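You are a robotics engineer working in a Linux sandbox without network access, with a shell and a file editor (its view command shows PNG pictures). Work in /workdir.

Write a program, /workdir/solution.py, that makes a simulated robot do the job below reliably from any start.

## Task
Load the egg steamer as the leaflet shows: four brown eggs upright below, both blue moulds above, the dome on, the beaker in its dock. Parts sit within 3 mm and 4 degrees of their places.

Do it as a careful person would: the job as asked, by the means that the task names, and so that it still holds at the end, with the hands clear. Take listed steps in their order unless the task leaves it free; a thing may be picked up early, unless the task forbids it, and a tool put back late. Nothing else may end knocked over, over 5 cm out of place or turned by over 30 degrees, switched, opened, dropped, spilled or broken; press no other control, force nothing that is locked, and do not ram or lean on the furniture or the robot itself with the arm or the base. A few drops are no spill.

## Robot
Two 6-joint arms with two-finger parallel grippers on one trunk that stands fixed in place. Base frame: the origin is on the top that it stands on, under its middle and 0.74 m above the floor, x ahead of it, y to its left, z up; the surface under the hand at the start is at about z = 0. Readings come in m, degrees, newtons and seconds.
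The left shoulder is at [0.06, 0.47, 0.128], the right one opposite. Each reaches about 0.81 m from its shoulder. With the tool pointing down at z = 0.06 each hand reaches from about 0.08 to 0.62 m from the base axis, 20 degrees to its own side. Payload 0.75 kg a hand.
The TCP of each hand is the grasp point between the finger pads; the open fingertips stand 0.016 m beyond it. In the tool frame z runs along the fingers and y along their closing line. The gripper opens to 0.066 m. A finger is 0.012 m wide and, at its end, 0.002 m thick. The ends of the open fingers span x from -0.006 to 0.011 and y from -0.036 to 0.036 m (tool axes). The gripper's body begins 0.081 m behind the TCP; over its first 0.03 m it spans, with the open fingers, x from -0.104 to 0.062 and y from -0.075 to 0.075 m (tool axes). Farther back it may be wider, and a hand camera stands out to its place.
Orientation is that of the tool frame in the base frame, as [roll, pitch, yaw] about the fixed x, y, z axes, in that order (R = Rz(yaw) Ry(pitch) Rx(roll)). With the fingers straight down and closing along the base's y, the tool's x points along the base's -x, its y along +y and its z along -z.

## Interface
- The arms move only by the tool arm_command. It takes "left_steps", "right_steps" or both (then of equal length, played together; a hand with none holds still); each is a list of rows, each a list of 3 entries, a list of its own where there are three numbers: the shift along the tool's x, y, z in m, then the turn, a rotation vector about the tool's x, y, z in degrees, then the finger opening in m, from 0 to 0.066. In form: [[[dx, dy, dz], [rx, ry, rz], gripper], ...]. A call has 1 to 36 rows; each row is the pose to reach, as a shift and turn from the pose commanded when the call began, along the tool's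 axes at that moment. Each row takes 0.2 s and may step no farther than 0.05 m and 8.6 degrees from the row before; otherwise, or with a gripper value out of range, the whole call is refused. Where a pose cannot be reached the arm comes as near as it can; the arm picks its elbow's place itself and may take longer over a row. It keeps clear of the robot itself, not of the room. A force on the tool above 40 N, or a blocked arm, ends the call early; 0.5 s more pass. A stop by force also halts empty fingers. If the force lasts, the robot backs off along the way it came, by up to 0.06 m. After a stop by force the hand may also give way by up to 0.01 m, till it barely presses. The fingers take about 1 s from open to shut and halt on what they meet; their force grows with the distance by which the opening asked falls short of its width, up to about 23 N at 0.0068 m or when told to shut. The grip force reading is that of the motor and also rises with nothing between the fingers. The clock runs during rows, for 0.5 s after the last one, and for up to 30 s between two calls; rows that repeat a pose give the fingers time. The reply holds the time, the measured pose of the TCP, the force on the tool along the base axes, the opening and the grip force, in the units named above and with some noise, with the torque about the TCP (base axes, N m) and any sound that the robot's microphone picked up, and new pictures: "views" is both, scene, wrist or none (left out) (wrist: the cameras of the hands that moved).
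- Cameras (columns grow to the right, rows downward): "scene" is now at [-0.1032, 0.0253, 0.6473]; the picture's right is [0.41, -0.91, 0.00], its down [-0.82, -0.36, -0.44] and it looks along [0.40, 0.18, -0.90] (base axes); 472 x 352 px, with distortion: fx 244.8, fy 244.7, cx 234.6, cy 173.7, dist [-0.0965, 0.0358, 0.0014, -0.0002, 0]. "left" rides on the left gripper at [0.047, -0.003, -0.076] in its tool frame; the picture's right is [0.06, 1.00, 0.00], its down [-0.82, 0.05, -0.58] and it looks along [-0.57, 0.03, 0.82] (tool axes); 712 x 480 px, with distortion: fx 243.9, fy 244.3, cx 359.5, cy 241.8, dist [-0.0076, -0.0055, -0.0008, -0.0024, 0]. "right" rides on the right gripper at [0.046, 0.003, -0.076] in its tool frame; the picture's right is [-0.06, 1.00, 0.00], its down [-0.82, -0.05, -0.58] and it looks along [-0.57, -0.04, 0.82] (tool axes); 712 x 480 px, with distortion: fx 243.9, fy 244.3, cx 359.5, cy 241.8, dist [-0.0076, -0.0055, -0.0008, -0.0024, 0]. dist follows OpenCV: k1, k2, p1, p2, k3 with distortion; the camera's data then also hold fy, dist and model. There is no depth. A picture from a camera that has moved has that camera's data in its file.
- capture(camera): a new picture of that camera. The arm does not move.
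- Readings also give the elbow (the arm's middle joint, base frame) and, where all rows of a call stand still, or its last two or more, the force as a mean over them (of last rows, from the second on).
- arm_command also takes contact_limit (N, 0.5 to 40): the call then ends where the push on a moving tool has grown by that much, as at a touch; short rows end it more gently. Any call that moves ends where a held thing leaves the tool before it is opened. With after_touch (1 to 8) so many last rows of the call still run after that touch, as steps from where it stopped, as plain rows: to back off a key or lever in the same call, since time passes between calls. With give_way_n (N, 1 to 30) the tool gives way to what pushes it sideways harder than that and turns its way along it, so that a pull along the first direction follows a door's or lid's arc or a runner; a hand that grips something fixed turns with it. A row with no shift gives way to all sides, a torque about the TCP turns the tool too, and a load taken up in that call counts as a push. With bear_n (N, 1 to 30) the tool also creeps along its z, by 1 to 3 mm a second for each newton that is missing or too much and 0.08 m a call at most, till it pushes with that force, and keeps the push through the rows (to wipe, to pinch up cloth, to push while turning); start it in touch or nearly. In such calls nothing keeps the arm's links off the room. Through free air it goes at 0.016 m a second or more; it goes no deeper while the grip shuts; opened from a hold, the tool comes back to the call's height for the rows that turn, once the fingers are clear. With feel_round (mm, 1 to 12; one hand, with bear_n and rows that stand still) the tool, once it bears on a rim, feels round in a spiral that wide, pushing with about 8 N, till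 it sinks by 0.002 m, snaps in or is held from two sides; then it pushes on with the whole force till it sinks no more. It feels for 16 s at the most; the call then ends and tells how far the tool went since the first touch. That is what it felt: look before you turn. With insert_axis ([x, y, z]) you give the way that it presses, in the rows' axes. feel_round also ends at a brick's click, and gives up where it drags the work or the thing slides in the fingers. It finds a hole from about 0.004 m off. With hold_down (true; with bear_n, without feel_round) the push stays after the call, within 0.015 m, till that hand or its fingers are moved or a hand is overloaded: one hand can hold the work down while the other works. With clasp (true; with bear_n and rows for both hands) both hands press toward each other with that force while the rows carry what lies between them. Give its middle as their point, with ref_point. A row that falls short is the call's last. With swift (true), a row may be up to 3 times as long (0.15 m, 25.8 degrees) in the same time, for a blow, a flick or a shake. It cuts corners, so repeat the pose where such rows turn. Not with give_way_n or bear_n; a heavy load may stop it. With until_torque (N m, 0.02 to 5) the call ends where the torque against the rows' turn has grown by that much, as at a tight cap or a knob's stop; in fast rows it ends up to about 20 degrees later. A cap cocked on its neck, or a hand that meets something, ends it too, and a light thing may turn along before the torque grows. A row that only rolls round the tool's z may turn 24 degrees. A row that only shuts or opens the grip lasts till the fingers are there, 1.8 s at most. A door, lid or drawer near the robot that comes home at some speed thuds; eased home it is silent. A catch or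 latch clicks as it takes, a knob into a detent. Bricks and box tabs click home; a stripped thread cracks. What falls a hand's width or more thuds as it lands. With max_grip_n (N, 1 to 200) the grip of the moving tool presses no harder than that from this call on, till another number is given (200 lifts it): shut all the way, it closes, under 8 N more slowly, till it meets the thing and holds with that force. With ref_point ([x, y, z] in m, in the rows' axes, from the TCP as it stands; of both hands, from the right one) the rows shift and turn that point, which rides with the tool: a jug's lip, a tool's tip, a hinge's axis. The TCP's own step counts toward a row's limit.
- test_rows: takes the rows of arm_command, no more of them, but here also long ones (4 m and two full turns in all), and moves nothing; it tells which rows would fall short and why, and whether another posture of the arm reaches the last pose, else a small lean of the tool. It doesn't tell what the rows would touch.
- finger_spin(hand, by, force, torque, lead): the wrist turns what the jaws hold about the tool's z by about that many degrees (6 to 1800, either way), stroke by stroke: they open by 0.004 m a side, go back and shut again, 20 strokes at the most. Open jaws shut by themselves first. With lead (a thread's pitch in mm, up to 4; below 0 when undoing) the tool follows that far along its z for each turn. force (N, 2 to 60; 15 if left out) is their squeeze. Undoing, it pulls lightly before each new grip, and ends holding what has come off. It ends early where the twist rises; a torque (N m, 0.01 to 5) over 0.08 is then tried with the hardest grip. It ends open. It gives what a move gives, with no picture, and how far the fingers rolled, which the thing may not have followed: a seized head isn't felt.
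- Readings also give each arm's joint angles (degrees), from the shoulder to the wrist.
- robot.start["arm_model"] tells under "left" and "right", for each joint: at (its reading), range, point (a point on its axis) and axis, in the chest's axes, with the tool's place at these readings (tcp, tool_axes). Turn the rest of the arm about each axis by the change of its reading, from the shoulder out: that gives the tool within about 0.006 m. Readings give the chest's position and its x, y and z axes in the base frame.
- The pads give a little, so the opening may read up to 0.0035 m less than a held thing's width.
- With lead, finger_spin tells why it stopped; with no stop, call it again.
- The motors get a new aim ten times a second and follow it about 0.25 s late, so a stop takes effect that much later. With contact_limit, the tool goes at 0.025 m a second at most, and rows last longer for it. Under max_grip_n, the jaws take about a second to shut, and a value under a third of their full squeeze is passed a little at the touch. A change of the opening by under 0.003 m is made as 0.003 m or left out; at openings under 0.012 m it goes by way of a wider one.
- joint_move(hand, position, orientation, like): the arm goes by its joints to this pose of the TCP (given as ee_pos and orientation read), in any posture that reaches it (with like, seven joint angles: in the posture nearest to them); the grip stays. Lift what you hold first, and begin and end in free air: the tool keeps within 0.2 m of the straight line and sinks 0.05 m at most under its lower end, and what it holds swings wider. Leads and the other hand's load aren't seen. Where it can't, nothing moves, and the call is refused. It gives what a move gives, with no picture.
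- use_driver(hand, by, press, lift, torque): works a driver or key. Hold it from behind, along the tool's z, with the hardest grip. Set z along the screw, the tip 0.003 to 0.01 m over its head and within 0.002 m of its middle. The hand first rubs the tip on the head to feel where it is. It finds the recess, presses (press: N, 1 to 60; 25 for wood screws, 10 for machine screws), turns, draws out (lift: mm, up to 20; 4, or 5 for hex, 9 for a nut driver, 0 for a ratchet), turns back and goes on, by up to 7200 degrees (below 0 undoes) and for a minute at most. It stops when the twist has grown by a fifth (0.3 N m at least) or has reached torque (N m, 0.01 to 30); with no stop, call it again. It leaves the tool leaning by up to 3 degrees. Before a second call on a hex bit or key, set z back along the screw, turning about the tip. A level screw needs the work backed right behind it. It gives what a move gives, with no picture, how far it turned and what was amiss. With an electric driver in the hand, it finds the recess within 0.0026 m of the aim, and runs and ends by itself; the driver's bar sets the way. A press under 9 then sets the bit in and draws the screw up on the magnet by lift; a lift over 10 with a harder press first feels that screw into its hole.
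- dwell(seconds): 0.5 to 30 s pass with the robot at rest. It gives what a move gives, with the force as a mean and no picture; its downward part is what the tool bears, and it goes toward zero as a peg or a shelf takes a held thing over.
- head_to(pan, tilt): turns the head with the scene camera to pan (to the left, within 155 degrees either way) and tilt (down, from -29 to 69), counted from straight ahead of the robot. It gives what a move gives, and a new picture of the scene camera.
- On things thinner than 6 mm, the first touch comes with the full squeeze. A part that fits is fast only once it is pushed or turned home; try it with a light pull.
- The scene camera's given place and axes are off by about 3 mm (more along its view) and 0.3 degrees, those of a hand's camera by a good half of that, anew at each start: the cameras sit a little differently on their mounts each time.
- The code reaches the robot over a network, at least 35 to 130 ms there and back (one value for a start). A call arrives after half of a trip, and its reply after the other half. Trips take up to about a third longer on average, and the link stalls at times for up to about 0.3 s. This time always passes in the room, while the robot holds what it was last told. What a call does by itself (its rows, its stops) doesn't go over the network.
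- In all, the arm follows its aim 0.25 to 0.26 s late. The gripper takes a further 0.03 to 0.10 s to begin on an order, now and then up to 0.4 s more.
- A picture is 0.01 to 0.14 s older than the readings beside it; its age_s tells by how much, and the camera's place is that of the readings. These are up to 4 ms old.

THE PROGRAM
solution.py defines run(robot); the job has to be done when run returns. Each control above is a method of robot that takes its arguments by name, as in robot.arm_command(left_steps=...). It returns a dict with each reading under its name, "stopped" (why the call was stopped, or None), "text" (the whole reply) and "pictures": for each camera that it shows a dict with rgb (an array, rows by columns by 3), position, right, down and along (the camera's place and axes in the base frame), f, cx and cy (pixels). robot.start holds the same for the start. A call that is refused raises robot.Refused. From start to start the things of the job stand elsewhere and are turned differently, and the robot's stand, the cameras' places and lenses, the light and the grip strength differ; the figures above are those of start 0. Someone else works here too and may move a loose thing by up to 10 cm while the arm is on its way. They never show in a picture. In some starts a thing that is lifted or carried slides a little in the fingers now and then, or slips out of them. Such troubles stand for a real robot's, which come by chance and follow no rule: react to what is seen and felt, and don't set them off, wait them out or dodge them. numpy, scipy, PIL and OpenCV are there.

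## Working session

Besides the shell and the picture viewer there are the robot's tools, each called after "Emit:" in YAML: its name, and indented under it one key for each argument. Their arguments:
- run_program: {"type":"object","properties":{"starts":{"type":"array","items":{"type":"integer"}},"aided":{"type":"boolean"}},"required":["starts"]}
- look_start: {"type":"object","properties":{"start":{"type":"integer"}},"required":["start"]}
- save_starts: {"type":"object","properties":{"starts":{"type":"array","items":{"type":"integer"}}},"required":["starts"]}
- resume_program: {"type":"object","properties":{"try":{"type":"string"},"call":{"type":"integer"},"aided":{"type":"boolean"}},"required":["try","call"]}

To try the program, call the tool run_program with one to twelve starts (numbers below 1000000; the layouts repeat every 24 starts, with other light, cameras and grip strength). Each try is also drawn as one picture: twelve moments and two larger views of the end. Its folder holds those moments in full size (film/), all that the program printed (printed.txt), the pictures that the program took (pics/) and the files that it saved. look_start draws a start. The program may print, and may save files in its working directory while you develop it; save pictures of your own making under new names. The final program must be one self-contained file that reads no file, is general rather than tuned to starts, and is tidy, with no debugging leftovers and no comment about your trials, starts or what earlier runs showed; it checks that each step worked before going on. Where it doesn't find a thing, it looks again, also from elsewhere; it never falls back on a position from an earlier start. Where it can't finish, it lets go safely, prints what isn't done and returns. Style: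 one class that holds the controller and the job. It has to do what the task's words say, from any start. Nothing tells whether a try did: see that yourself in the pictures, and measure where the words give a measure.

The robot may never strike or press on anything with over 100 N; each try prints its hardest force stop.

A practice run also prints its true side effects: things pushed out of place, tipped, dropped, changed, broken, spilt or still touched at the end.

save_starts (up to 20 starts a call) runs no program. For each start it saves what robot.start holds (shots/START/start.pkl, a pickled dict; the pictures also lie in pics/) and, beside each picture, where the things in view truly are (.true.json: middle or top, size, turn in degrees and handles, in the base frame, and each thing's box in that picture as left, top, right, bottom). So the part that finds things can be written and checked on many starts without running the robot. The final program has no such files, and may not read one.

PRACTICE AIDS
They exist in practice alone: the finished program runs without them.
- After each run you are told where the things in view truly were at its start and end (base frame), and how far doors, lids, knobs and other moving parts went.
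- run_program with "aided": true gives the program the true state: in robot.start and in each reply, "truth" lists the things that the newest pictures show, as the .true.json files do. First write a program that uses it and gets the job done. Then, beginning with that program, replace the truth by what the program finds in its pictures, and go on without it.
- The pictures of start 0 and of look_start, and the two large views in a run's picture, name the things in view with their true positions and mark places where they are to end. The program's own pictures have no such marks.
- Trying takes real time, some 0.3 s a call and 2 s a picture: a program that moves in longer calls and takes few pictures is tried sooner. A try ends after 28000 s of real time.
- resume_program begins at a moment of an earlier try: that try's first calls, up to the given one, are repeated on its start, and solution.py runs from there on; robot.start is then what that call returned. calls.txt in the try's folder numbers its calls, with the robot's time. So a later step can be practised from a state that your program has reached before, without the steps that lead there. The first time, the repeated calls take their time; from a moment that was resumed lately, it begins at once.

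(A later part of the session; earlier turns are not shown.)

```bash
cd /workdir; mkdir -p tools v; cat > tools/tab.py <<'E'
import json,pickle,glob,numpy as np
from collections import defaultdict
D=defaultdict(list)
for s in range(28):
    try: t=json.load(open(f'shots/{s}/pics/000_scene.true.json'))
    except Exception as e: continue
    d=pickle.load(open(f'shots/{s}/start.pkl','rb'))
    print(s,d['left_ee_pos'],d['right_ee_pos'],d['head pan, tilt'],d['pictures']['scene']['position'],d['pictures']['scene']['f'],d['pictures']['left']['f'],d['pictures']['left']['rgb'].shape,d['pictures']['scene']['rgb'].shape,d['chest position'])
    for th in t['things']:
        D[th['name']].append((s,th['centre'],th['size'],th['yaw'],th['tilt']))
for k,v in D.items():
    print(k,len(v))
    if 'waffle' in k: 
        print('  ',v[0],v[5]); continue
    for r in v: print('  ',r)
E
python3 tools/tab.py
```

```text
0 [0.3853, 0.4388, 0.2658] [0.3956, -0.4713, 0.2034] [24.0, 63.8] [-0.1032  0.0253  0.6473] 244.8 243.9 (480, 712, 3) (352, 472, 3) [-0.0001, 0.0001, 0.128]
1 [0.4025, 0.4167, 0.288] [0.3955, -0.4703, 0.2037] [34.3, 54.0] [-0.0995  0.0412  0.6589] 216.8 243.9 (480, 712, 3) (352, 472, 3) [-0.0001, 0.0001, 0.128]
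2 [0.2713, 0.2275, 0.3205] [0.2877, -0.0238, 0.2243] [15.1, 61.7] [-0.0975  0.0168  0.6497] 247.8 243.9 (480, 712, 3) (352, 472, 3) [-0.0, 0.0001, 0.1279]
3 [0.3342, 0.2511, 0.2585] [0.3411, -0.0877, 0.2253] [16.5, 53.1] [-0.089   0.0209  0.66  ] 217.1 243.9 (480, 712, 3) (352, 472, 3) [-0.0002, 0.0, 0.1282]
4 [0.2925, 0.2995, 0.3203] [0.3505, -0.0427, 0.2247] [17.1, 54.7] [-0.0908  0.0212  0.658 ] 254.8 243.9 (480, 712, 3) (352, 472, 3) [0.0001, 0.0002, 0.1279]
5 [0.2944, 0.362, 0.2537] [0.3955, -0.4692, 0.2034] [29.1, 63.3] [-0.1051  0.0306  0.6479] 226.0 243.9 (480, 712, 3) (352, 472, 3) [-0.0001, -0.0, 0.1281]
6 [0.2933, 0.1978, 0.2752] [0.2861, -0.0366, 0.246] [21.2, 59.0] [-0.0968  0.0244  0.6528] 219.5 243.9 (480, 712, 3) (352, 472, 3) [-0.0001, 0.0, 0.128]
7 [0.3039, 0.3745, 0.2484] [0.3955, -0.47, 0.2035] [24.8, 59.3] [-0.0987  0.0282  0.6524] 246.2 243.9 (480, 712, 3) (352, 472, 3) [-0.0001, -0.0, 0.128]
8 [0.3384, 0.3855, 0.3111] [0.3956, -0.4702, 0.2033] [29.0, 63.2] [-0.105   0.0305  0.648 ] 196.3 243.9 (480, 712, 3) (352, 472, 3) [-0.0002, 0.0002, 0.1281]
9 [0.3655, 0.3722, 0.291] [0.3957, -0.4692, 0.2033] [25.6, 58.1] [-0.098   0.0298  0.6538] 259.3 243.9 (480, 712, 3) (352, 472, 3) [0.0, -0.0, 0.1279]
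10 [0.327, 0.4221, 0.3209] [0.3954, -0.4708, 0.2034] [20.6, 60.3] [-0.098   0.0234  0.6512] 199.6 243.9 (480, 712, 3) (352, 472, 3) [0.0001, 0.0, 0.1281]
11 [0.2987, 0.3629, 0.3367] [0.3955, -0.4705, 0.2033] [23.2, 60.4] [-0.0992  0.0261  0.6511] 241.1 243.9 (480, 712, 3) (352, 472, 3) [0.0002, -0.0003, 0.1278]
12 [0.2734, 0.2249, 0.3142] [0.2893, -0.0074, 0.2245] [25.6, 58.9] [-0.0987  0.0293  0.6529] 218.9 243.9 (480, 712, 3) (352, 472, 3) [-0.0002, -0.0, 0.1281]
13 [0.4425, 0.3686, 0.226] [0.2872, -0.0257, 0.2248] [17.7, 56.0] [-0.0924  0.0216  0.6563] 210.7 243.9 (480, 712, 3) (352, 472, 3) [0.0001, -0.0, 0.128]
14 [0.2738, 0.3167, 0.3465] [0.3957, -0.47, 0.2033] [19.1, 65.2] [-0.1029  0.0198  0.6458] 218.5 243.9 (480, 712, 3) (352, 472, 3) [-0.0, 0.0, 0.128]
15 [0.3601, 0.4615, 0.3277] [0.3956, -0.4696, 0.2038] [14.9, 60.4] [-0.0961  0.017   0.651 ] 222.9 243.9 (480, 712, 3) (352, 472, 3) [-0.0, -0.0001, 0.1281]
16 [0.2974, 0.1912, 0.2827] [0.3427, -0.0834, 0.2257] [10.6, 61.3] [-0.096  0.012  0.65 ] 194.8 243.9 (480, 712, 3) (352, 472, 3) [-0.0, -0.0001, 0.1279]
17 [0.2799, 0.3111, 0.3151] [0.3953, -0.4697, 0.2034] [21.1, 54.1] [-0.0918  0.0263  0.6588] 219.4 243.9 (480, 712, 3) (352, 472, 3) [0.0001, 0.0001, 0.1281]
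18 [0.303, 0.3823, 0.289] [0.3957, -0.4711, 0.2034] [37.9, 57.1] [-0.1049  0.0429  0.655 ] 245.0 243.9 (480, 712, 3) (352, 472, 3) [-0.0001, -0.0001, 0.1282]
19 [0.3624, 0.207, 0.2262] [0.3389, -0.0955, 0.2249] [12.1, 63.7] [-0.0991  0.0129  0.6474] 218.2 243.9 (480, 712, 3) (352, 472, 3) [-0.0001, 0.0001, 0.1279]
20 [0.2717, 0.3737, 0.3078] [0.3955, -0.4706, 0.2028] [35.7, 57.2] [-0.1033  0.0408  0.655 ] 215.3 243.9 (480, 712, 3) (352, 472, 3) [0.0002, 0.0, 0.1279]
21 [0.3876, 0.3585, 0.2879] [0.2877, -0.0229, 0.2253] [16.4, 60.3] [-0.0964  0.0187  0.6512] 207.2 243.9 (480, 712, 3) (352, 472, 3) [0.0, -0.0001, 0.128]
22 [0.3964, 0.3191, 0.2278] [0.3374, -0.1, 0.2263] [32.9, 57.1] [-0.1014  0.0379  0.655 ] 195.9 243.9 (480, 712, 3) (352, 472, 3) [-0.0001, 0.0001, 0.128]
23 [0.352, 0.2246, 0.2276] [0.2854, -0.0453, 0.2588] [23.7, 62.6] [-0.1017  0.0256  0.6486] 204.4 243.9 (480, 712, 3) (352, 472, 3) [0.0001, 0.0001, 0.1281]
24 [0.3389, 0.469, 0.254] [0.3955, -0.4712, 0.2033] [31.6, 60.4] [-0.1036  0.0347  0.651 ] 238.9 243.9 (480, 712, 3) (352, 472, 3) [0.0001, -0.0, 0.128]
25 [0.283, 0.3806, 0.2915] [0.3956, -0.4701, 0.2037] [23.2, 63.5] [-0.1025  0.0246  0.6477] 210.1 243.9 (480, 712, 3) (352, 472, 3) [0.0, -0.0002, 0.1282]
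26 [0.3282, 0.3192, 0.2728] [0.2876, -0.0242, 0.2243] [11.9, 55.5] [-0.09    0.0147  0.6571] 240.1 243.9 (480, 712, 3) (352, 472, 3) [-0.0, 0.0001, 0.128]
27 [0.3782, 0.2559, 0.2269] [0.3441, -0.0759, 0.225] [24.3, 60.6] [-0.0999  0.0271  0.6509] 240.4 243.9 (480, 712, 3) (352, 472, 3) [0.0001, 0.0002, 0.128]
egg steamer base 28
   (0, [0.367, 0.244, 0.031], [0.204, 0.146, 0.061], -92.0, 0)
   (1, [0.383, 0.24, 0.031], [0.204, 0.146, 0.061], -81.0, 0)
   (2, [0.386, 0.137, 0.031], [0.204, 0.146, 0.061], -91.0, 0)
   (3, [0.39, 0.128, 0.031], [0.204, 0.146, 0.061], -94.0, 0)
   (4, [0.371, 0.125, 0.031], [0.204, 0.146, 0.061], -89.0, 0)
   (5, [0.349, 0.238, 0.031], [0.204, 0.146, 0.061], -88.0, 0)
   (6, [0.355, 0.152, 0.031], [0.204, 0.146, 0.061], -90.0, 0)
   (7, [0.335, 0.249, 0.031], [0.204, 0.146, 0.061], -93.0, 0)
   (8, [0.349, 0.232, 0.031], [0.204, 0.146, 0.061], -93.0, 0)
   (9, [0.389, 0.19, 0.031], [0.204, 0.146, 0.061], -84.0, 0)
   (10, [0.368, 0.238, 0.031], [0.204, 0.146, 0.061], -96.0, 0)
   (11, [0.391, 0.229, 0.031], [0.204, 0.146, 0.061], -86.0, 0)
   (12, [0.386, 0.129, 0.031], [0.204, 0.146, 0.061], -85.0, 0)
   (13, [0.384, 0.135, 0.031], [0.204, 0.146, 0.061], -90.0, 0)
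   (14, [0.379, 0.23, 0.031], [0.204, 0.146, 0.061], -93.0, 0)
   (15, [0.349, 0.137, 0.031], [0.204, 0.146, 0.061], -85.0, 0)
   (16, [0.37, 0.137, 0.031], [0.204, 0.146, 0.061], -92.0, 0)
   (17, [0.375, 0.237, 0.031], [0.204, 0.146, 0.061], -94.0, 0)
   (18, [0.402, 0.297, 0.031], [0.204, 0.146, 0.061], -85.0, 0)
   (19, [0.366, 0.128, 0.031], [0.204, 0.146, 0.061], -94.0, 0)
   (20, [0.349, 0.243, 0.031], [0.204, 0.146, 0.061], -83.0, 0)
   (21, [0.36, 0.134, 0.031], [0.204, 0.146, 0.061], -100.0, 0)
   (22, [0.378, 0.193, 0.031], [0.204, 0.146, 0.061], -7.0, 0)
   (23, [0.334, 0.134, 0.031], [0.204, 0.146, 0.061], -163.0, 0)
   (24, [0.367, 0.244, 0.031], [0.204, 0.146, 0.061], -92.0, 0)
   (25, [0.383, 0.24, 0.031], [0.204, 0.146, 0.061], -81.0, 0)
   (26, [0.386, 0.137, 0.031], [0.204, 0.146, 0.061], -91.0, 0)
   (27, [0.39, 0.128, 0.031], [0.204, 0.146, 0.061], -94.0, 0)
water pan 28
   (0, [0.265, 0.435, 0.01], [0.125, 0.113, 0.019], -90.0, 0)
   (1, [0.242, 0.437, 0.01], [0.125, 0.113, 0.019], -90.0, 0)
   (2, [0.273, 0.353, 0.01], [0.125, 0.113, 0.019], -3.0, 0)
   (3, [0.253, 0.328, 0.01], [0.125, 0.113, 0.019], -91.0, 0)
   (4, [0.11, 0.278, 0.01], [0.125, 0.113, 0.019], 151.0, 0)
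   (5, [0.254, 0.446, 0.01], [0.125, 0.113, 0.019], 72.0, 0)
   (6, [0.192, 0.33, 0.01], [0.125, 0.113, 0.019], -84.0, 0)
   (7, [0.265, 0.435, 0.01], [0.125, 0.113, 0.019], -90.0, 0)
   (8, [0.223, 0.439, 0.01], [0.125, 0.113, 0.019], 93.0, 0)
   (9, [0.264, 0.383, 0.01], [0.125, 0.113, 0.019], -92.0, 0)
   (10, [0.265, 0.435, 0.01], [0.125, 0.113, 0.019], -90.0, 0)
   (11, [0.272, 0.435, 0.01], [0.125, 0.113, 0.019], -93.0, 0)
   (12, [0.27, 0.346, 0.01], [0.125, 0.113, 0.019], 76.0, 0)
   (13, [0.28, 0.34, 0.01], [0.125, 0.113, 0.019], -91.0, 0)
   (14, [0.259, 0.434, 0.01], [0.125, 0.113, 0.019], -103.0, 0)
   (15, [0.262, 0.363, 0.01], [0.125, 0.113, 0.019], -101.0, 0)
   (16, [0.243, 0.401, 0.01], [0.125, 0.113, 0.019], 119.0, 0)
   (17, [0.239, 0.434, 0.01], [0.125, 0.113, 0.019], -80.0, 0)
   (18, [0.272, 0.495, 0.01], [0.125, 0.113, 0.019], 10.0, 0)
   (19, [0.245, 0.359, 0.01], [0.125, 0.113, 0.019], -31.0, 0)
   (20, [0.24, 0.452, 0.01], [0.125, 0.113, 0.019], -82.0, 0)
   (21, [0.255, 0.328, 0.01], [0.125, 0.113, 0.019], -91.0, 0)
   (22, [0.235, 0.373, 0.01], [0.125, 0.113, 0.019], -96.0, 0)
   (23, [0.219, 0.329, 0.01], [0.125, 0.113, 0.019], -159.0, 0)
   (24, [0.265, 0.435, 0.01], [0.125, 0.113, 0.019], -90.0, 0)
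   (25, [0.242, 0.437, 0.01], [0.125, 0.113, 0.019], -90.0, 0)
   (26, [0.273, 0.353, 0.01], [0.125, 0.113, 0.019], -3.0, 0)
   (27, [0.253, 0.328, 0.01], [0.125, 0.113, 0.019], -91.0, 0)
egg rack 28
   (0, [0.506, 0.58, 0.025], [0.142, 0.13, 0.05], -165.0, 0)
   (1, [0.428, 0.455, 0.025], [0.142, 0.13, 0.05], -89.0, 0)
   (2, [0.427, 0.36, 0.025], [0.142, 0.13, 0.05], -91.0, 0)
   (3, [0.413, 0.327, 0.025], [0.142, 0.13, 0.05], -97.0, 0)
   (4, [0.418, 0.312, 0.025], [0.142, 0.13, 0.05], -179.0, 0)
   (5, [0.419, 0.447, 0.025], [0.142, 0.13, 0.05], -90.0, 0)
   (6, [0.404, 0.348, 0.025], [0.142, 0.13, 0.05], -87.0, 0)
   (7, [0.415, 0.448, 0.025], [0.142, 0.13, 0.05], -89.0, 0)
   (8, [0.42, 0.44, 0.025], [0.142, 0.13, 0.05], -90.0, 0)
   (9, [0.422, 0.414, 0.025], [0.142, 0.13, 0.05], -94.0, 0)
   (10, [0.42, 0.44, 0.025], [0.142, 0.13, 0.05], -90.0, 0)
   (11, [0.42, 0.44, 0.025], [0.142, 0.13, 0.05], -90.0, 0)
   (12, [0.42, 0.34, 0.025], [0.142, 0.13, 0.05], -90.0, 0)
   (13, [0.427, 0.327, 0.025], [0.142, 0.13, 0.05], -92.0, 0)
   (14, [0.416, 0.444, 0.025], [0.142, 0.13, 0.05], -88.0, 0)
   (15, [0.42, 0.34, 0.025], [0.142, 0.13, 0.05], -90.0, 0)
   (16, [0.418, 0.333, 0.025], [0.142, 0.13, 0.05], -91.0, 0)
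   (17, [0.424, 0.441, 0.025], [0.142, 0.13, 0.05], -87.0, 0)
   (18, [0.451, 0.659, 0.025], [0.142, 0.13, 0.05], -78.0, 0)
   (19, [0.413, 0.324, 0.025], [0.142, 0.13, 0.05], -91.0, 0)
   (20, [0.424, 0.459, 0.025], [0.142, 0.13, 0.05], -87.0, 0)
   (21, [0.42, 0.34, 0.025], [0.142, 0.13, 0.05], -90.0, 0)
   (22, [0.409, 0.383, 0.025], [0.142, 0.13, 0.05], -94.0, 0)
   (23, [0.389, 0.333, 0.025], [0.142, 0.13, 0.05], -95.0, 0)
   (24, [0.506, 0.58, 0.025], [0.142, 0.13, 0.05], -165.0, 0)
   (25, [0.428, 0.455, 0.025], [0.142, 0.13, 0.05], -89.0, 0)
   (26, [0.427, 0.36, 0.025], [0.142, 0.13, 0.05], -91.0, 0)
   (27, [0.413, 0.327, 0.025], [0.142, 0.13, 0.05], -97.0, 0)
brown egg 112
   (0, [0.096, 0.021, 0.028], [0.043, 0.043, 0.056], 125.0, 0)
   (0, [0.107, 0.098, 0.028], [0.043, 0.043, 0.056], -41.0, 0)
   (0, [0.153, -0.089, 0.028], [0.043, 0.043, 0.056], 26.0, 0)
   (0, [0.299, 0.011, 0.031], [0.043, 0.043, 0.056], -90.0, 0)
   (1, [0.162, 0.128, 0.028], [0.043, 0.043, 0.056], -5.0, 0)
   (1, [0.284, 0.037, 0.031], [0.043, 0.043, 0.056], -96.0, 0)
   (1, [0.209, -0.024, 0.031], [0.043, 0.043, 0.056], -96.0, 0)
   (1, [0.106, 0.195, 0.028], [0.043, 0.043, 0.056], -160.0, 0)
   (2, [0.1, 0.067, 0.028], [0.043, 0.043, 0.056], -97.0, 0)
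   (2, [0.134, -0.088, 0.028], [0.043, 0.043, 0.056], 177.0, 0)
   (2, [0.135, -0.161, 0.028], [0.043, 0.043, 0.056], -17.0, 0)
   (2, [0.299, -0.089, 0.031], [0.043, 0.043, 0.056], -90.0, 0)
   (3, [0.159, 0.103, 0.028], [0.043, 0.043, 0.056], -129.0, 0)
   (3, [0.125, -0.093, 0.028], [0.043, 0.043, 0.056], -163.0, 0)
   (3, [0.106, -0.008, 0.028], [0.043, 0.043, 0.056], 42.0, 0)
   (3, [0.212, -0.177, 0.028], [0.043, 0.043, 0.056], 129.0, 0)
   (4, [0.116, 0.151, 0.028], [0.043, 0.043, 0.056], -32.0, 0)
   (4, [0.122, 0.06, 0.028], [0.043, 0.043, 0.056], -37.0, 0)
   (4, [0.25, 0.263, 0.028], [0.043, 0.043, 0.056], 13.0, 0)
   (4, [0.309, -0.091, 0.031], [0.043, 0.043, 0.056], -86.0, 0)
   (5, [0.223, 0.183, 0.028], [0.043, 0.043, 0.056], -158.0, 0)
   (5, [0.149, -0.049, 0.028], [0.043, 0.043, 0.056], -29.0, 0)
   (5, [0.231, 0.011, 0.031], [0.043, 0.043, 0.056], -90.0, 0)
   (5, [0.299, 0.011, 0.031], [0.043, 0.043, 0.056], -90.0, 0)
   (6, [0.046, -0.098, 0.028], [0.043, 0.043, 0.056], 109.0, 0)
   (6, [0.286, -0.007, 0.031], [0.043, 0.043, 0.056], -94.0, 0)
   (6, [0.118, -0.018, 0.028], [0.043, 0.043, 0.056], 14.0, 0)
   (6, [0.281, -0.075, 0.031], [0.043, 0.043, 0.056], -94.0, 0)
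   (7, [0.246, 0.062, 0.031], [0.043, 0.043, 0.056], -85.0, 0)
   (7, [0.314, 0.069, 0.031], [0.043, 0.043, 0.056], -85.0, 0)
   (7, [0.252, -0.006, 0.031], [0.043, 0.043, 0.056], -85.0, 0)
   (7, [0.057, 0.111, 0.028], [0.043, 0.043, 0.056], 175.0, 0)
   (8, [0.228, 0.19, 0.028], [0.043, 0.043, 0.056], 94.0, 0)
   (8, [0.299, 0.079, 0.031], [0.043, 0.043, 0.056], -90.0, 0)
   (8, [0.06, 0.123, 0.028], [0.043, 0.043, 0.056], 8.0, 0)
   (8, [0.138, 0.064, 0.028], [0.043, 0.043, 0.056], -22.0, 0)
   (9, [0.129, 0.123, 0.028], [0.043, 0.043, 0.056], 7.0, 0)
   (9, [0.079, 0.056, 0.028], [0.043, 0.043, 0.056], -110.0, 0)
   (9, [0.223, -0.044, 0.031], [0.043, 0.043, 0.056], -80.0, 0)
   (9, [0.14, -0.122, 0.028], [0.043, 0.043, 0.056], 5.0, 0)
   (10, [0.221, 0.262, 0.028], [0.043, 0.043, 0.056], -22.0, 0)
   (10, [0.115, 0.207, 0.028], [0.043, 0.043, 0.056], 154.0, 0)
   (10, [0.231, 0.011, 0.031], [0.043, 0.043, 0.056], -90.0, 0)
   (10, [0.299, 0.011, 0.031], [0.043, 0.043, 0.056], -90.0, 0)
   (11, [0.243, 0.252, 0.028], [0.043, 0.043, 0.056], 115.0, 0)
   (11, [0.116, 0.073, 0.028], [0.043, 0.043, 0.056], 52.0, 0)
   (11, [0.243, -0.01, 0.031], [0.043, 0.043, 0.056], -87.0, 0)
   (11, [0.203, -0.104, 0.028], [0.043, 0.043, 0.056], 5.0, 0)
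   (12, [0.165, 0.004, 0.028], [0.043, 0.043, 0.056], -9.0, 0)
   (12, [0.062, -0.088, 0.028], [0.043, 0.043, 0.056], -62.0, 0)
   (12, [0.165, 0.212, 0.028], [0.043, 0.043, 0.056], 49.0, 0)
   (12, [0.305, -0.116, 0.031], [0.043, 0.043, 0.056], -89.0, 0)
   (13, [0.16, 0.138, 0.028], [0.043, 0.043, 0.056], 56.0, 0)
   (13, [0.091, 0.13, 0.028], [0.043, 0.043, 0.056], 174.0, 0)
   (13, [0.154, 0.215, 0.028], [0.043, 0.043, 0.056], -139.0, 0)
   (13, [0.138, -0.091, 0.028], [0.043, 0.043, 0.056], 19.0, 0)
   (14, [0.128, 0.307, 0.028], [0.043, 0.043, 0.056], -29.0, 0)
   (14, [0.165, 0.126, 0.028], [0.043, 0.043, 0.056], 6.0, 0)
   (14, [0.259, 0.252, 0.028], [0.043, 0.043, 0.056], 95.0, 0)
   (14, [0.079, 0.106, 0.028], [0.043, 0.043, 0.056], 23.0, 0)
   (15, [0.152, 0.147, 0.028], [0.043, 0.043, 0.056], 16.0, 0)
   (15, [0.132, -0.147, 0.028], [0.043, 0.043, 0.056], -75.0, 0)
   (15, [0.105, -0.042, 0.028], [0.043, 0.043, 0.056], 17.0, 0)
   (15, [0.21, -0.197, 0.028], [0.043, 0.043, 0.056], 116.0, 0)
   (16, [0.066, -0.096, 0.028], [0.043, 0.043, 0.056], -96.0, 0)
   (16, [0.224, 0.072, 0.028], [0.043, 0.043, 0.056], -14.0, 0)
   (16, [0.165, -0.087, 0.028], [0.043, 0.043, 0.056], 115.0, 0)
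   (16, [0.312, -0.088, 0.031], [0.043, 0.043, 0.056], -87.0, 0)
   (17, [0.111, 0.151, 0.028], [0.043, 0.043, 0.056], -105.0, 0)
   (17, [0.312, 0.067, 0.031], [0.043, 0.043, 0.056], -95.0, 0)
   (17, [0.072, 0.073, 0.028], [0.043, 0.043, 0.056], 42.0, 0)
   (17, [0.038, 0.15, 0.028], [0.043, 0.043, 0.056], -116.0, 0)
   (18, [0.226, 0.116, 0.031], [0.043, 0.043, 0.056], -73.0, 0)
   (18, [0.116, 0.117, 0.028], [0.043, 0.043, 0.056], -15.0, 0)
   (18, [0.151, 0.289, 0.028], [0.043, 0.043, 0.056], 69.0, 0)
   (18, [0.311, 0.07, 0.031], [0.043, 0.043, 0.056], -73.0, 0)
   (19, [0.117, 0.001, 0.028], [0.043, 0.043, 0.056], -172.0, 0)
   (19, [0.114, 0.242, 0.028], [0.043, 0.043, 0.056], -171.0, 0)
   (19, [0.148, -0.139, 0.028], [0.043, 0.043, 0.056], -117.0, 0)
   (19, [0.299, -0.089, 0.031], [0.043, 0.043, 0.056], -90.0, 0)
   (20, [0.232, 0.058, 0.031], [0.043, 0.043, 0.056], -79.0, 0)
   (20, [0.051, 0.188, 0.028], [0.043, 0.043, 0.056], -51.0, 0)
   (20, [0.092, 0.053, 0.028], [0.043, 0.043, 0.056], 73.0, 0)
   (20, [0.312, 0.004, 0.031], [0.043, 0.043, 0.056], -79.0, 0)
   (21, [0.07, 0.095, 0.028], [0.043, 0.043, 0.056], 120.0, 0)
   (21, [0.131, 0.283, 0.028], [0.043, 0.043, 0.056], -104.0, 0)
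   (21, [0.154, -0.045, 0.028], [0.043, 0.043, 0.056], -6.0, 0)
   (21, [0.318, -0.102, 0.031], [0.043, 0.043, 0.056], -84.0, 0)
   (22, [0.172, -0.137, 0.028], [0.043, 0.043, 0.056], -91.0, 0)
   (22, [0.291, 0.005, 0.031], [0.043, 0.043, 0.056], -87.0, 0)
   (22, [0.227, -0.066, 0.031], [0.043, 0.043, 0.056], -87.0, 0)
   (22, [0.295, -0.063, 0.031], [0.043, 0.043, 0.056], -87.0, 0)
   (23, [0.225, -0.032, 0.031], [0.043, 0.043, 0.056], -89.0, 0)
   (23, [0.153, 0.014, 0.028], [0.043, 0.043, 0.056], -10.0, 0)
   (23, [0.117, -0.116, 0.028], [0.043, 0.043, 0.056], 165.0, 0)
   (23, [0.294, -0.099, 0.031], [0.043, 0.043, 0.056], -89.0, 0)
   (24, [0.096, 0.021, 0.028], [0.043, 0.043, 0.056], 125.0, 0)
   (24, [0.107, 0.098, 0.028], [0.043, 0.043, 0.056], -41.0, 0)
   (24, [0.153, -0.089, 0.028], [0.043, 0.043, 0.056], 26.0, 0)
   (24, [0.299, 0.011, 0.031], [0.043, 0.043, 0.056], -90.0, 0)
   (25, [0.162, 0.128, 0.028], [0.043, 0.043, 0.056], -5.0, 0)
   (25, [0.284, 0.037, 0.031], [0.043, 0.043, 0.056], -96.0, 0)
   (25, [0.209, -0.024, 0.031], [0.043, 0.043, 0.056], -96.0, 0)
   (25, [0.106, 0.195, 0.028], [0.043, 0.043, 0.056], -160.0, 0)
   (26, [0.1, 0.067, 0.028], [0.043, 0.043, 0.056], -97.0, 0)
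   (26, [0.134, -0.088, 0.028], [0.043, 0.043, 0.056], 177.0, 0)
   (26, [0.135, -0.161, 0.028], [0.043, 0.043, 0.056], -17.0, 0)
   (26, [0.299, -0.089, 0.031], [0.043, 0.043, 0.056], -90.0, 0)
   (27, [0.159, 0.103, 0.028], [0.043, 0.043, 0.056], -129.0, 0)
   (27, [0.125, -0.093, 0.028], [0.043, 0.043, 0.056], -163.0, 0)
   (27, [0.106, -0.008, 0.028], [0.043, 0.043, 0.056], 42.0, 0)
   (27, [0.212, -0.177, 0.028], [0.043, 0.043, 0.056], 129.0, 0)
upper tier 28
   (0, [0.419, 0.047, 0.045], [0.142, 0.13, 0.089], -86.0, 0)
   (1, [0.428, 0.01, 0.045], [0.142, 0.13, 0.089], -87.0, 0)
   (2, [0.411, -0.072, 0.045], [0.142, 0.13, 0.089], -88.0, 0)
   (3, [0.415, -0.08, 0.045], [0.142, 0.13, 0.089], -87.0, 0)
   (4, [0.43, -0.07, 0.045], [0.142, 0.13, 0.089], -90.0, 0)
   (5, [0.546, 0.046, 0.045], [0.142, 0.13, 0.089], -84.0, 0)
   (6, [0.433, -0.086, 0.045], [0.142, 0.13, 0.089], -92.0, 0)
   (7, [0.43, 0.03, 0.045], [0.142, 0.13, 0.089], -90.0, 0)
   (8, [0.431, 0.029, 0.045], [0.142, 0.13, 0.089], -89.0, 0)
   (9, [0.415, -0.011, 0.045], [0.142, 0.13, 0.089], -88.0, 0)
   (10, [0.415, 0.024, 0.045], [0.142, 0.13, 0.089], -98.0, 0)
   (11, [0.43, 0.03, 0.045], [0.142, 0.13, 0.089], -90.0, 0)
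   (12, [0.432, -0.072, 0.045], [0.142, 0.13, 0.089], -89.0, 0)
   (13, [0.416, -0.072, 0.045], [0.142, 0.13, 0.089], -99.0, 0)
   (14, [0.409, 0.03, 0.045], [0.142, 0.13, 0.089], -92.0, 0)
   (15, [0.427, -0.095, 0.045], [0.142, 0.13, 0.089], -91.0, 0)
   (16, [0.424, -0.076, 0.045], [0.142, 0.13, 0.089], -89.0, 0)
   (17, [0.467, 0.016, 0.045], [0.142, 0.13, 0.089], -103.0, 0)
   (18, [0.43, 0.08, 0.045], [0.142, 0.13, 0.089], -90.0, 0)
   (19, [0.413, -0.088, 0.045], [0.142, 0.13, 0.089], -91.0, 0)
   (20, [0.438, 0.014, 0.045], [0.142, 0.13, 0.089], -87.0, 0)
   (21, [0.43, -0.07, 0.045], [0.142, 0.13, 0.089], -90.0, 0)
   (22, [0.411, -0.041, 0.045], [0.142, 0.13, 0.089], -93.0, 0)
   (23, [0.433, -0.072, 0.045], [0.142, 0.13, 0.089], -88.0, 0)
   (24, [0.419, 0.047, 0.045], [0.142, 0.13, 0.089], -86.0, 0)
   (25, [0.428, 0.01, 0.045], [0.142, 0.13, 0.089], -87.0, 0)
   (26, [0.411, -0.072, 0.045], [0.142, 0.13, 0.089], -89.0, 0)
   (27, [0.415, -0.08, 0.045], [0.142, 0.13, 0.089], -87.0, 0)
blue egg bite mould 56
   (0, [0.24, 0.165, 0.015], [0.048, 0.048, 0.03], 22.0, 0)
   (0, [0.167, 0.287, 0.015], [0.048, 0.048, 0.03], -49.0, 0)
   (1, [0.223, 0.304, 0.015], [0.048, 0.048, 0.03], 164.0, 0)
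   (1, [0.11, 0.315, 0.015], [0.048, 0.048, 0.03], 89.0, 0)
   (2, [0.25, 0.198, 0.015], [0.048, 0.048, 0.03], 119.0, 0)
   (2, [0.095, 0.153, 0.015], [0.048, 0.048, 0.03], -98.0, 0)
   (3, [0.218, 0.209, 0.015], [0.048, 0.048, 0.03], -5.0, 0)
   (3, [0.233, 0.111, 0.015], [0.048, 0.048, 0.03], -96.0, 0)
   (4, [0.247, 0.347, 0.015], [0.048, 0.048, 0.03], 84.0, 0)
   (4, [0.198, 0.121, 0.015], [0.048, 0.048, 0.03], -69.0, 0)
   (5, [0.103, 0.261, 0.015], [0.048, 0.048, 0.03], 178.0, 0)
   (5, [0.213, 0.264, 0.015], [0.048, 0.048, 0.03], -14.0, 0)
   (6, [0.138, 0.182, 0.015], [0.048, 0.048, 0.03], 46.0, 0)
   (6, [0.221, 0.152, 0.015], [0.048, 0.048, 0.03], -162.0, 0)
   (7, [0.204, 0.319, 0.015], [0.048, 0.048, 0.03], 125.0, 0)
   (7, [0.189, 0.167, 0.015], [0.048, 0.048, 0.03], -2.0, 0)
   (8, [0.199, 0.267, 0.015], [0.048, 0.048, 0.03], 5.0, 0)
   (8, [0.143, -0.03, 0.015], [0.048, 0.048, 0.03], -171.0, 0)
   (9, [0.105, 0.261, 0.015], [0.048, 0.048, 0.03], -93.0, 0)
   (9, [0.233, 0.24, 0.015], [0.048, 0.048, 0.03], -130.0, 0)
   (10, [0.135, 0.126, 0.015], [0.048, 0.048, 0.03], 63.0, 0)
   (10, [0.112, -0.021, 0.015], [0.048, 0.048, 0.03], -37.0, 0)
   (11, [0.124, 0.356, 0.015], [0.048, 0.048, 0.03], 118.0, 0)
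   (11, [0.138, 0.253, 0.015], [0.048, 0.048, 0.03], -44.0, 0)
   (12, [0.167, 0.127, 0.015], [0.048, 0.048, 0.03], -10.0, 0)
   (12, [0.068, 0.243, 0.015], [0.048, 0.048, 0.03], 102.0, 0)
   (13, [0.229, 0.212, 0.015], [0.048, 0.048, 0.03], -89.0, 0)
   (13, [0.241, 0.118, 0.015], [0.048, 0.048, 0.03], -92.0, 0)
   (14, [0.23, 0.315, 0.015], [0.048, 0.048, 0.03], -90.0, 0)
   (14, [0.194, -0.1, 0.015], [0.048, 0.048, 0.03], 8.0, 0)
   (15, [0.217, 0.231, 0.015], [0.048, 0.048, 0.03], 21.0, 0)
   (15, [0.096, 0.274, 0.015], [0.048, 0.048, 0.03], -102.0, 0)
   (16, [0.143, 0.189, 0.015], [0.048, 0.048, 0.03], 2.0, 0)
   (16, [0.244, 0.174, 0.015], [0.048, 0.048, 0.03], -78.0, 0)
   (17, [0.115, 0.325, 0.015], [0.048, 0.048, 0.03], 110.0, 0)
   (17, [0.096, 0.246, 0.015], [0.048, 0.048, 0.03], 16.0, 0)
   (18, [0.252, 0.373, 0.015], [0.048, 0.048, 0.03], -91.0, 0)
   (18, [0.243, 0.286, 0.015], [0.048, 0.048, 0.03], 148.0, 0)
   (19, [0.227, 0.217, 0.015], [0.048, 0.048, 0.03], -166.0, 0)
   (19, [0.213, 0.072, 0.015], [0.048, 0.048, 0.03], 101.0, 0)
   (20, [0.15, 0.223, 0.015], [0.048, 0.048, 0.03], -82.0, 0)
   (20, [0.118, 0.324, 0.015], [0.048, 0.048, 0.03], -50.0, 0)
   (21, [0.225, 0.212, 0.015], [0.048, 0.048, 0.03], -94.0, 0)
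   (21, [0.23, 0.135, 0.015], [0.048, 0.048, 0.03], -90.0, 0)
   (22, [0.123, 0.002, 0.015], [0.048, 0.048, 0.03], -8.0, 0)
   (22, [0.147, 0.089, 0.015], [0.048, 0.048, 0.03], -125.0, 0)
   (23, [0.142, 0.109, 0.015], [0.048, 0.048, 0.03], -43.0, 0)
   (23, [0.144, 0.2, 0.015], [0.048, 0.048, 0.03], 95.0, 0)
   (24, [0.24, 0.165, 0.015], [0.048, 0.048, 0.03], 22.0, 0)
   (24, [0.167, 0.287, 0.015], [0.048, 0.048, 0.03], -49.0, 0)
   (25, [0.223, 0.304, 0.015], [0.048, 0.048, 0.03], 164.0, 0)
   (25, [0.11, 0.315, 0.015], [0.048, 0.048, 0.03], 89.0, 0)
   (26, [0.25, 0.198, 0.015], [0.048, 0.048, 0.03], 119.0, 0)
   (26, [0.095, 0.153, 0.015], [0.048, 0.048, 0.03], -98.0, 0)
   (27, [0.218, 0.209, 0.015], [0.048, 0.048, 0.03], -5.0, 0)
   (27, [0.233, 0.111, 0.015], [0.048, 0.048, 0.03], -96.0, 0)
steamer dome 28
   (0, [0.266, 0.608, 0.034], [0.134, 0.122, 0.067], 87.0, 0)
   (1, [0.241, 0.602, 0.034], [0.134, 0.122, 0.067], 6.0, 0)
   (2, [0.387, 0.519, 0.034], [0.134, 0.122, 0.067], 0.0, 0)
   (3, [0.426, 0.514, 0.034], [0.134, 0.122, 0.067], -19.0, 0)
   (4, [0.279, 0.513, 0.034], [0.134, 0.122, 0.067], -99.0, 0)
   (5, [0.295, 0.61, 0.034], [0.134, 0.122, 0.067], 4.0, 0)
   (6, [0.35, 0.506, 0.034], [0.134, 0.122, 0.067], 89.0, 0)
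   (7, [0.31, 0.609, 0.034], [0.134, 0.122, 0.067], -9.0, 0)
   (8, [0.357, 0.616, 0.034], [0.134, 0.122, 0.067], 143.0, 0)
   (9, [0.249, 0.55, 0.034], [0.134, 0.122, 0.067], 154.0, 0)
   (10, [0.299, 0.615, 0.034], [0.134, 0.122, 0.067], 43.0, 0)
   (11, [0.335, 0.616, 0.034], [0.134, 0.122, 0.067], -146.0, 0)
   (12, [0.399, 0.523, 0.034], [0.134, 0.122, 0.067], 4.0, 0)
   (13, [0.383, 0.517, 0.034], [0.134, 0.122, 0.067], -44.0, 0)
   (14, [0.295, 0.623, 0.034], [0.134, 0.122, 0.067], 89.0, 0)
   (15, [0.351, 0.519, 0.034], [0.134, 0.122, 0.067], -7.0, 0)
   (16, [0.452, 0.51, 0.034], [0.134, 0.122, 0.067], -77.0, 0)
   (17, [0.266, 0.601, 0.034], [0.134, 0.122, 0.067], -7.0, 0)
   (18, [0.235, 0.674, 0.034], [0.134, 0.122, 0.067], -20.0, 0)
   (19, [0.426, 0.503, 0.034], [0.134, 0.122, 0.067], 16.0, 0)
   (20, [0.268, 0.619, 0.034], [0.134, 0.122, 0.067], 8.0, 0)
   (21, [0.343, 0.533, 0.034], [0.134, 0.122, 0.067], -8.0, 0)
   (22, [0.278, 0.555, 0.034], [0.134, 0.122, 0.067], -81.0, 0)
   (23, [0.382, 0.515, 0.034], [0.134, 0.122, 0.067], -133.0, 0)
   (24, [0.266, 0.608, 0.034], [0.134, 0.122, 0.067], 87.0, 0)
   (25, [0.241, 0.602, 0.034], [0.134, 0.122, 0.067], 6.0, 0)
   (26, [0.388, 0.519, 0.034], [0.134, 0.122, 0.067], 0.0, 0)
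   (27, [0.426, 0.514, 0.034], [0.134, 0.122, 0.067], -19.0, 0)
water beaker 28
   (0, [0.128, 0.204, 0.03], [0.036, 0.035, 0.06], 128.0, 0)
   (1, [0.255, 0.171, 0.03], [0.036, 0.035, 0.06], 167.0, 0)
   (2, [0.166, 0.09, 0.03], [0.036, 0.035, 0.06], 120.0, 0)
   (3, [0.132, 0.292, 0.03], [0.036, 0.035, 0.06], 97.0, 0)
   (4, [0.143, -0.103, 0.03], [0.036, 0.035, 0.06], 2.0, 0)
   (5, [0.151, 0.072, 0.03], [0.036, 0.035, 0.06], 164.0, 0)
   (6, [0.238, 0.073, 0.03], [0.036, 0.035, 0.06], 81.0, 0)
   (7, [0.129, 0.238, 0.03], [0.036, 0.035, 0.06], -91.0, 0)
   (8, [0.123, 0.184, 0.03], [0.036, 0.035, 0.06], -59.0, 0)
   (9, [0.245, 0.112, 0.03], [0.036, 0.035, 0.06], 52.0, 0)
   (10, [0.16, 0.382, 0.03], [0.036, 0.035, 0.06], 92.0, 0)
   (11, [0.223, 0.174, 0.03], [0.036, 0.035, 0.06], -23.0, 0)
   (12, [0.257, 0.213, 0.03], [0.036, 0.035, 0.06], 24.0, 0)
   (13, [0.237, 0.052, 0.03], [0.036, 0.035, 0.06], -109.0, 0)
   (14, [0.235, 0.163, 0.03], [0.036, 0.035, 0.06], -97.0, 0)
   (15, [0.224, 0.124, 0.03], [0.036, 0.035, 0.06], -20.0, 0)
   (16, [0.126, 0.028, 0.03], [0.036, 0.035, 0.06], -175.0, 0)
   (17, [0.249, 0.194, 0.03], [0.036, 0.035, 0.06], 80.0, 0)
   (18, [0.276, 0.209, 0.03], [0.036, 0.035, 0.06], -98.0, 0)
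   (19, [0.22, -0.198, 0.03], [0.036, 0.035, 0.06], 10.0, 0)
   (20, [0.169, 0.155, 0.03], [0.036, 0.035, 0.06], 16.0, 0)
   (21, [0.149, 0.189, 0.03], [0.036, 0.035, 0.06], -140.0, 0)
   (22, [0.16, 0.214, 0.03], [0.036, 0.035, 0.06], -87.0, 0)
   (23, [0.199, -0.199, 0.03], [0.036, 0.035, 0.06], -164.0, 0)
   (24, [0.128, 0.204, 0.03], [0.036, 0.035, 0.06], 128.0, 0)
   (25, [0.255, 0.171, 0.03], [0.036, 0.035, 0.06], 167.0, 0)
   (26, [0.166, 0.09, 0.03], [0.036, 0.035, 0.06], 120.0, 0)
   (27, [0.132, 0.292, 0.03], [0.036, 0.035, 0.06], 97.0, 0)
waffle iron base 15
   (0, [0.382, -0.49, 0.045], [0.14, 0.154, 0.09], -90.0, 0) (9, [0.382, -0.54, 0.045], [0.14, 0.154, 0.09], -90.0, 0)
leaflet 28
   (0, [0.619, -0.46, 0.133], [0.42, 0.193, 0.265], -90.0, 0)
   (1, [0.619, -0.46, 0.133], [0.42, 0.193, 0.265], -90.0, 0)
   (2, [0.616, 0.143, 0.133], [0.42, 0.193, 0.265], -91.0, 0)
   (3, [0.612, 0.106, 0.133], [0.42, 0.193, 0.265], -90.0, 0)
   (4, [0.606, 0.183, 0.133], [0.42, 0.193, 0.265], -90.0, 0)
   (5, [0.619, -0.46, 0.133], [0.42, 0.193, 0.265], -90.0, 0)
   (6, [0.616, 0.145, 0.133], [0.42, 0.193, 0.265], -91.0, 0)
   (7, [0.619, -0.46, 0.133], [0.42, 0.193, 0.265], -90.0, 0)
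   (8, [0.619, -0.46, 0.133], [0.42, 0.193, 0.265], -90.0, 0)
   (9, [0.619, -0.51, 0.133], [0.42, 0.193, 0.265], -90.0, 0)
   (10, [0.619, -0.46, 0.133], [0.42, 0.193, 0.265], -90.0, 0)
   (11, [0.619, -0.46, 0.133], [0.42, 0.193, 0.265], -90.0, 0)
   (12, [0.614, 0.189, 0.133], [0.42, 0.193, 0.265], -91.0, 0)
   (13, [0.613, 0.165, 0.133], [0.42, 0.193, 0.265], -88.0, 0)
   (14, [0.619, -0.46, 0.133], [0.42, 0.193, 0.265], -90.0, 0)
   (15, [0.619, -0.56, 0.133], [0.42, 0.193, 0.265], -90.0, 0)
   (16, [0.612, 0.157, 0.133], [0.42, 0.193, 0.265], -89.0, 0)
   (17, [0.619, -0.46, 0.133], [0.42, 0.193, 0.265], -90.0, 0)
   (18, [0.619, -0.41, 0.133], [0.42, 0.193, 0.265], -90.0, 0)
   (19, [0.605, 0.168, 0.133], [0.42, 0.193, 0.265], -90.0, 0)
   (20, [0.619, -0.46, 0.133], [0.42, 0.193, 0.265], -90.0, 0)
   (21, [0.604, 0.16, 0.133], [0.42, 0.193, 0.265], -90.0, 0)
   (22, [0.604, 0.21, 0.133], [0.42, 0.193, 0.265], -90.0, 0)
   (23, [0.614, 0.144, 0.133], [0.42, 0.193, 0.265], -89.0, 0)
   (24, [0.619, -0.46, 0.133], [0.42, 0.193, 0.265], -90.0, 0)
   (25, [0.619, -0.46, 0.133], [0.42, 0.193, 0.265], -90.0, 0)
   (26, [0.616, 0.143, 0.133], [0.42, 0.193, 0.265], -91.0, 0)
   (27, [0.612, 0.106, 0.133], [0.42, 0.193, 0.265], -90.0, 0)
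upper waffle plate 14
   (0, [0.44, -0.305, 0.023], [0.15, 0.104, 0.047], -90.0, 0) (9, [0.44, -0.355, 0.023], [0.15, 0.104, 0.047], -90.0, 0)
lower waffle plate 20
   (0, [0.305, -0.305, 0.006], [0.15, 0.104, 0.012], -90.0, 0) (7, [0.305, -0.305, 0.006], [0.15, 0.104, 0.012], -90.0, 0)
wooden egg holder 13
   (2, [0.265, -0.055, 0.01], [0.122, 0.122, 0.019], -90.0, 0)
   (3, [0.265, -0.055, 0.01], [0.122, 0.122, 0.019], -90.0, 0)
   (4, [0.273, -0.06, 0.01], [0.122, 0.122, 0.019], -86.0, 0)
   (6, [0.25, -0.038, 0.01], [0.122, 0.122, 0.019], -94.0, 0)
   (12, [0.27, -0.083, 0.01], [0.122, 0.122, 0.019], -89.0, 0)
   (13, [0.265, -0.055, 0.01], [0.122, 0.122, 0.019], -90.0, 0)
   (16, [0.277, -0.056, 0.01], [0.122, 0.122, 0.019], -87.0, 0)
   (19, [0.265, -0.055, 0.01], [0.122, 0.122, 0.019], -90.0, 0)
   (21, [0.281, -0.072, 0.01], [0.122, 0.122, 0.019], -84.0, 0)
   (22, [0.259, -0.03, 0.01], [0.122, 0.122, 0.019], -87.0, 0)
   (23, [0.26, -0.065, 0.01], [0.122, 0.122, 0.019], -89.0, 0)
   (26, [0.265, -0.055, 0.01], [0.122, 0.122, 0.019], -90.0, 0)
   (27, [0.265, -0.055, 0.01], [0.122, 0.122, 0.019], -90.0, 0)
waffle iron top 13
   (2, [0.344, -0.24, 0.012], [0.112, 0.166, 0.024], -90.0, 0) (13, [0.344, -0.24, 0.012], [0.112, 0.166, 0.024], -90.0, 0)
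lamp cap 7
   (2, [0.205, -0.38, 0.008], [0.018, 0.018, 0.016], -90.0, 0)
   (6, [0.205, -0.38, 0.008], [0.018, 0.018, 0.016], -90.0, 0)
   (12, [0.205, -0.38, 0.008], [0.018, 0.018, 0.016], -90.0, 0)
   (13, [0.205, -0.38, 0.008], [0.018, 0.018, 0.016], -90.0, 0)
   (21, [0.205, -0.38, 0.008], [0.018, 0.018, 0.016], -90.0, 0)
   (23, [0.205, -0.38, 0.008], [0.018, 0.018, 0.016], -90.0, 0)
   (26, [0.205, -0.38, 0.008], [0.018, 0.018, 0.016], -90.0, 0)
overflow ring 1
   (18, [0.42, -0.615, 0.005], [0.111, 0.111, 0.01], -90.0, 0)
drip tray 1
   (18, [0.267, -0.59, 0.01], [0.092, 0.122, 0.02], -90.0, 0)
```

```bash
cd /workdir; cat > tools/mont.py <<'E'
import sys,cv2,numpy as np
def montage(ims,cols,scale=1.0):
    ims=[cv2.resize(i,None,fx=scale,fy=scale,interpolation=cv2.INTER_CUBIC if scale>1 else cv2.INTER_AREA) for i in ims]
    h=max(i.shape[0] for i in ims); w=max(i.shape[1] for i in ims)
    rows=(len(ims)+cols-1)//cols
    out=np.zeros((rows*h,cols*w,3),np.uint8)
    for k,i in enumerate(ims):
        out[k//cols*h:k//cols*h+i.shape[0],k%cols*w:k%cols*w+i.shape[1]]=i
    return out
if __name__=='__main__':
    out,cols,scale=sys.argv[1],int(sys.argv[2]),float(sys.argv[3])
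    cv2.imwrite(out,montage([cv2.imread(f) for f in sys.argv[4:]],cols,scale))
E
python3 tools/mont.py v/m1.png 4 1 $(for s in 0 1 2 3 4 5 6 7 8 9 10 11; do echo shots/$s/pics/000_scene.png; done)
python3 tools/mont.py v/m2.png 4 1 $(for s in 12 13 14 15 16 17 18 19 20 21 22 23; do echo shots/$s/pics/000_scene.png; done); python3 -c "
import cv2,scipy,numpy,PIL;print(cv2.__version__,scipy.__version__,numpy.__version__,PIL.__version__)
try:
    import matplotlib;print('mpl')
except Exception as e: print(e)
try:
    import mujoco;print('mj')
except Exception as e: print(e)
"; which gcc g++ cc
```

```text
4.12.0 1.16.1 2.3.5 12.3.0
No module named 'matplotlib'
mjwhich: no gcc in (/usr/local/sbin:/usr/local/bin:/usr/sbin:/usr/bin:/sbin:/bin)
which: no g++ in (/usr/local/sbin:/usr/local/bin:/usr/sbin:/usr/bin:/sbin:/bin)
which: no cc in (/usr/local/sbin:/usr/local/bin:/usr/sbin:/usr/bin:/sbin:/bin)
```

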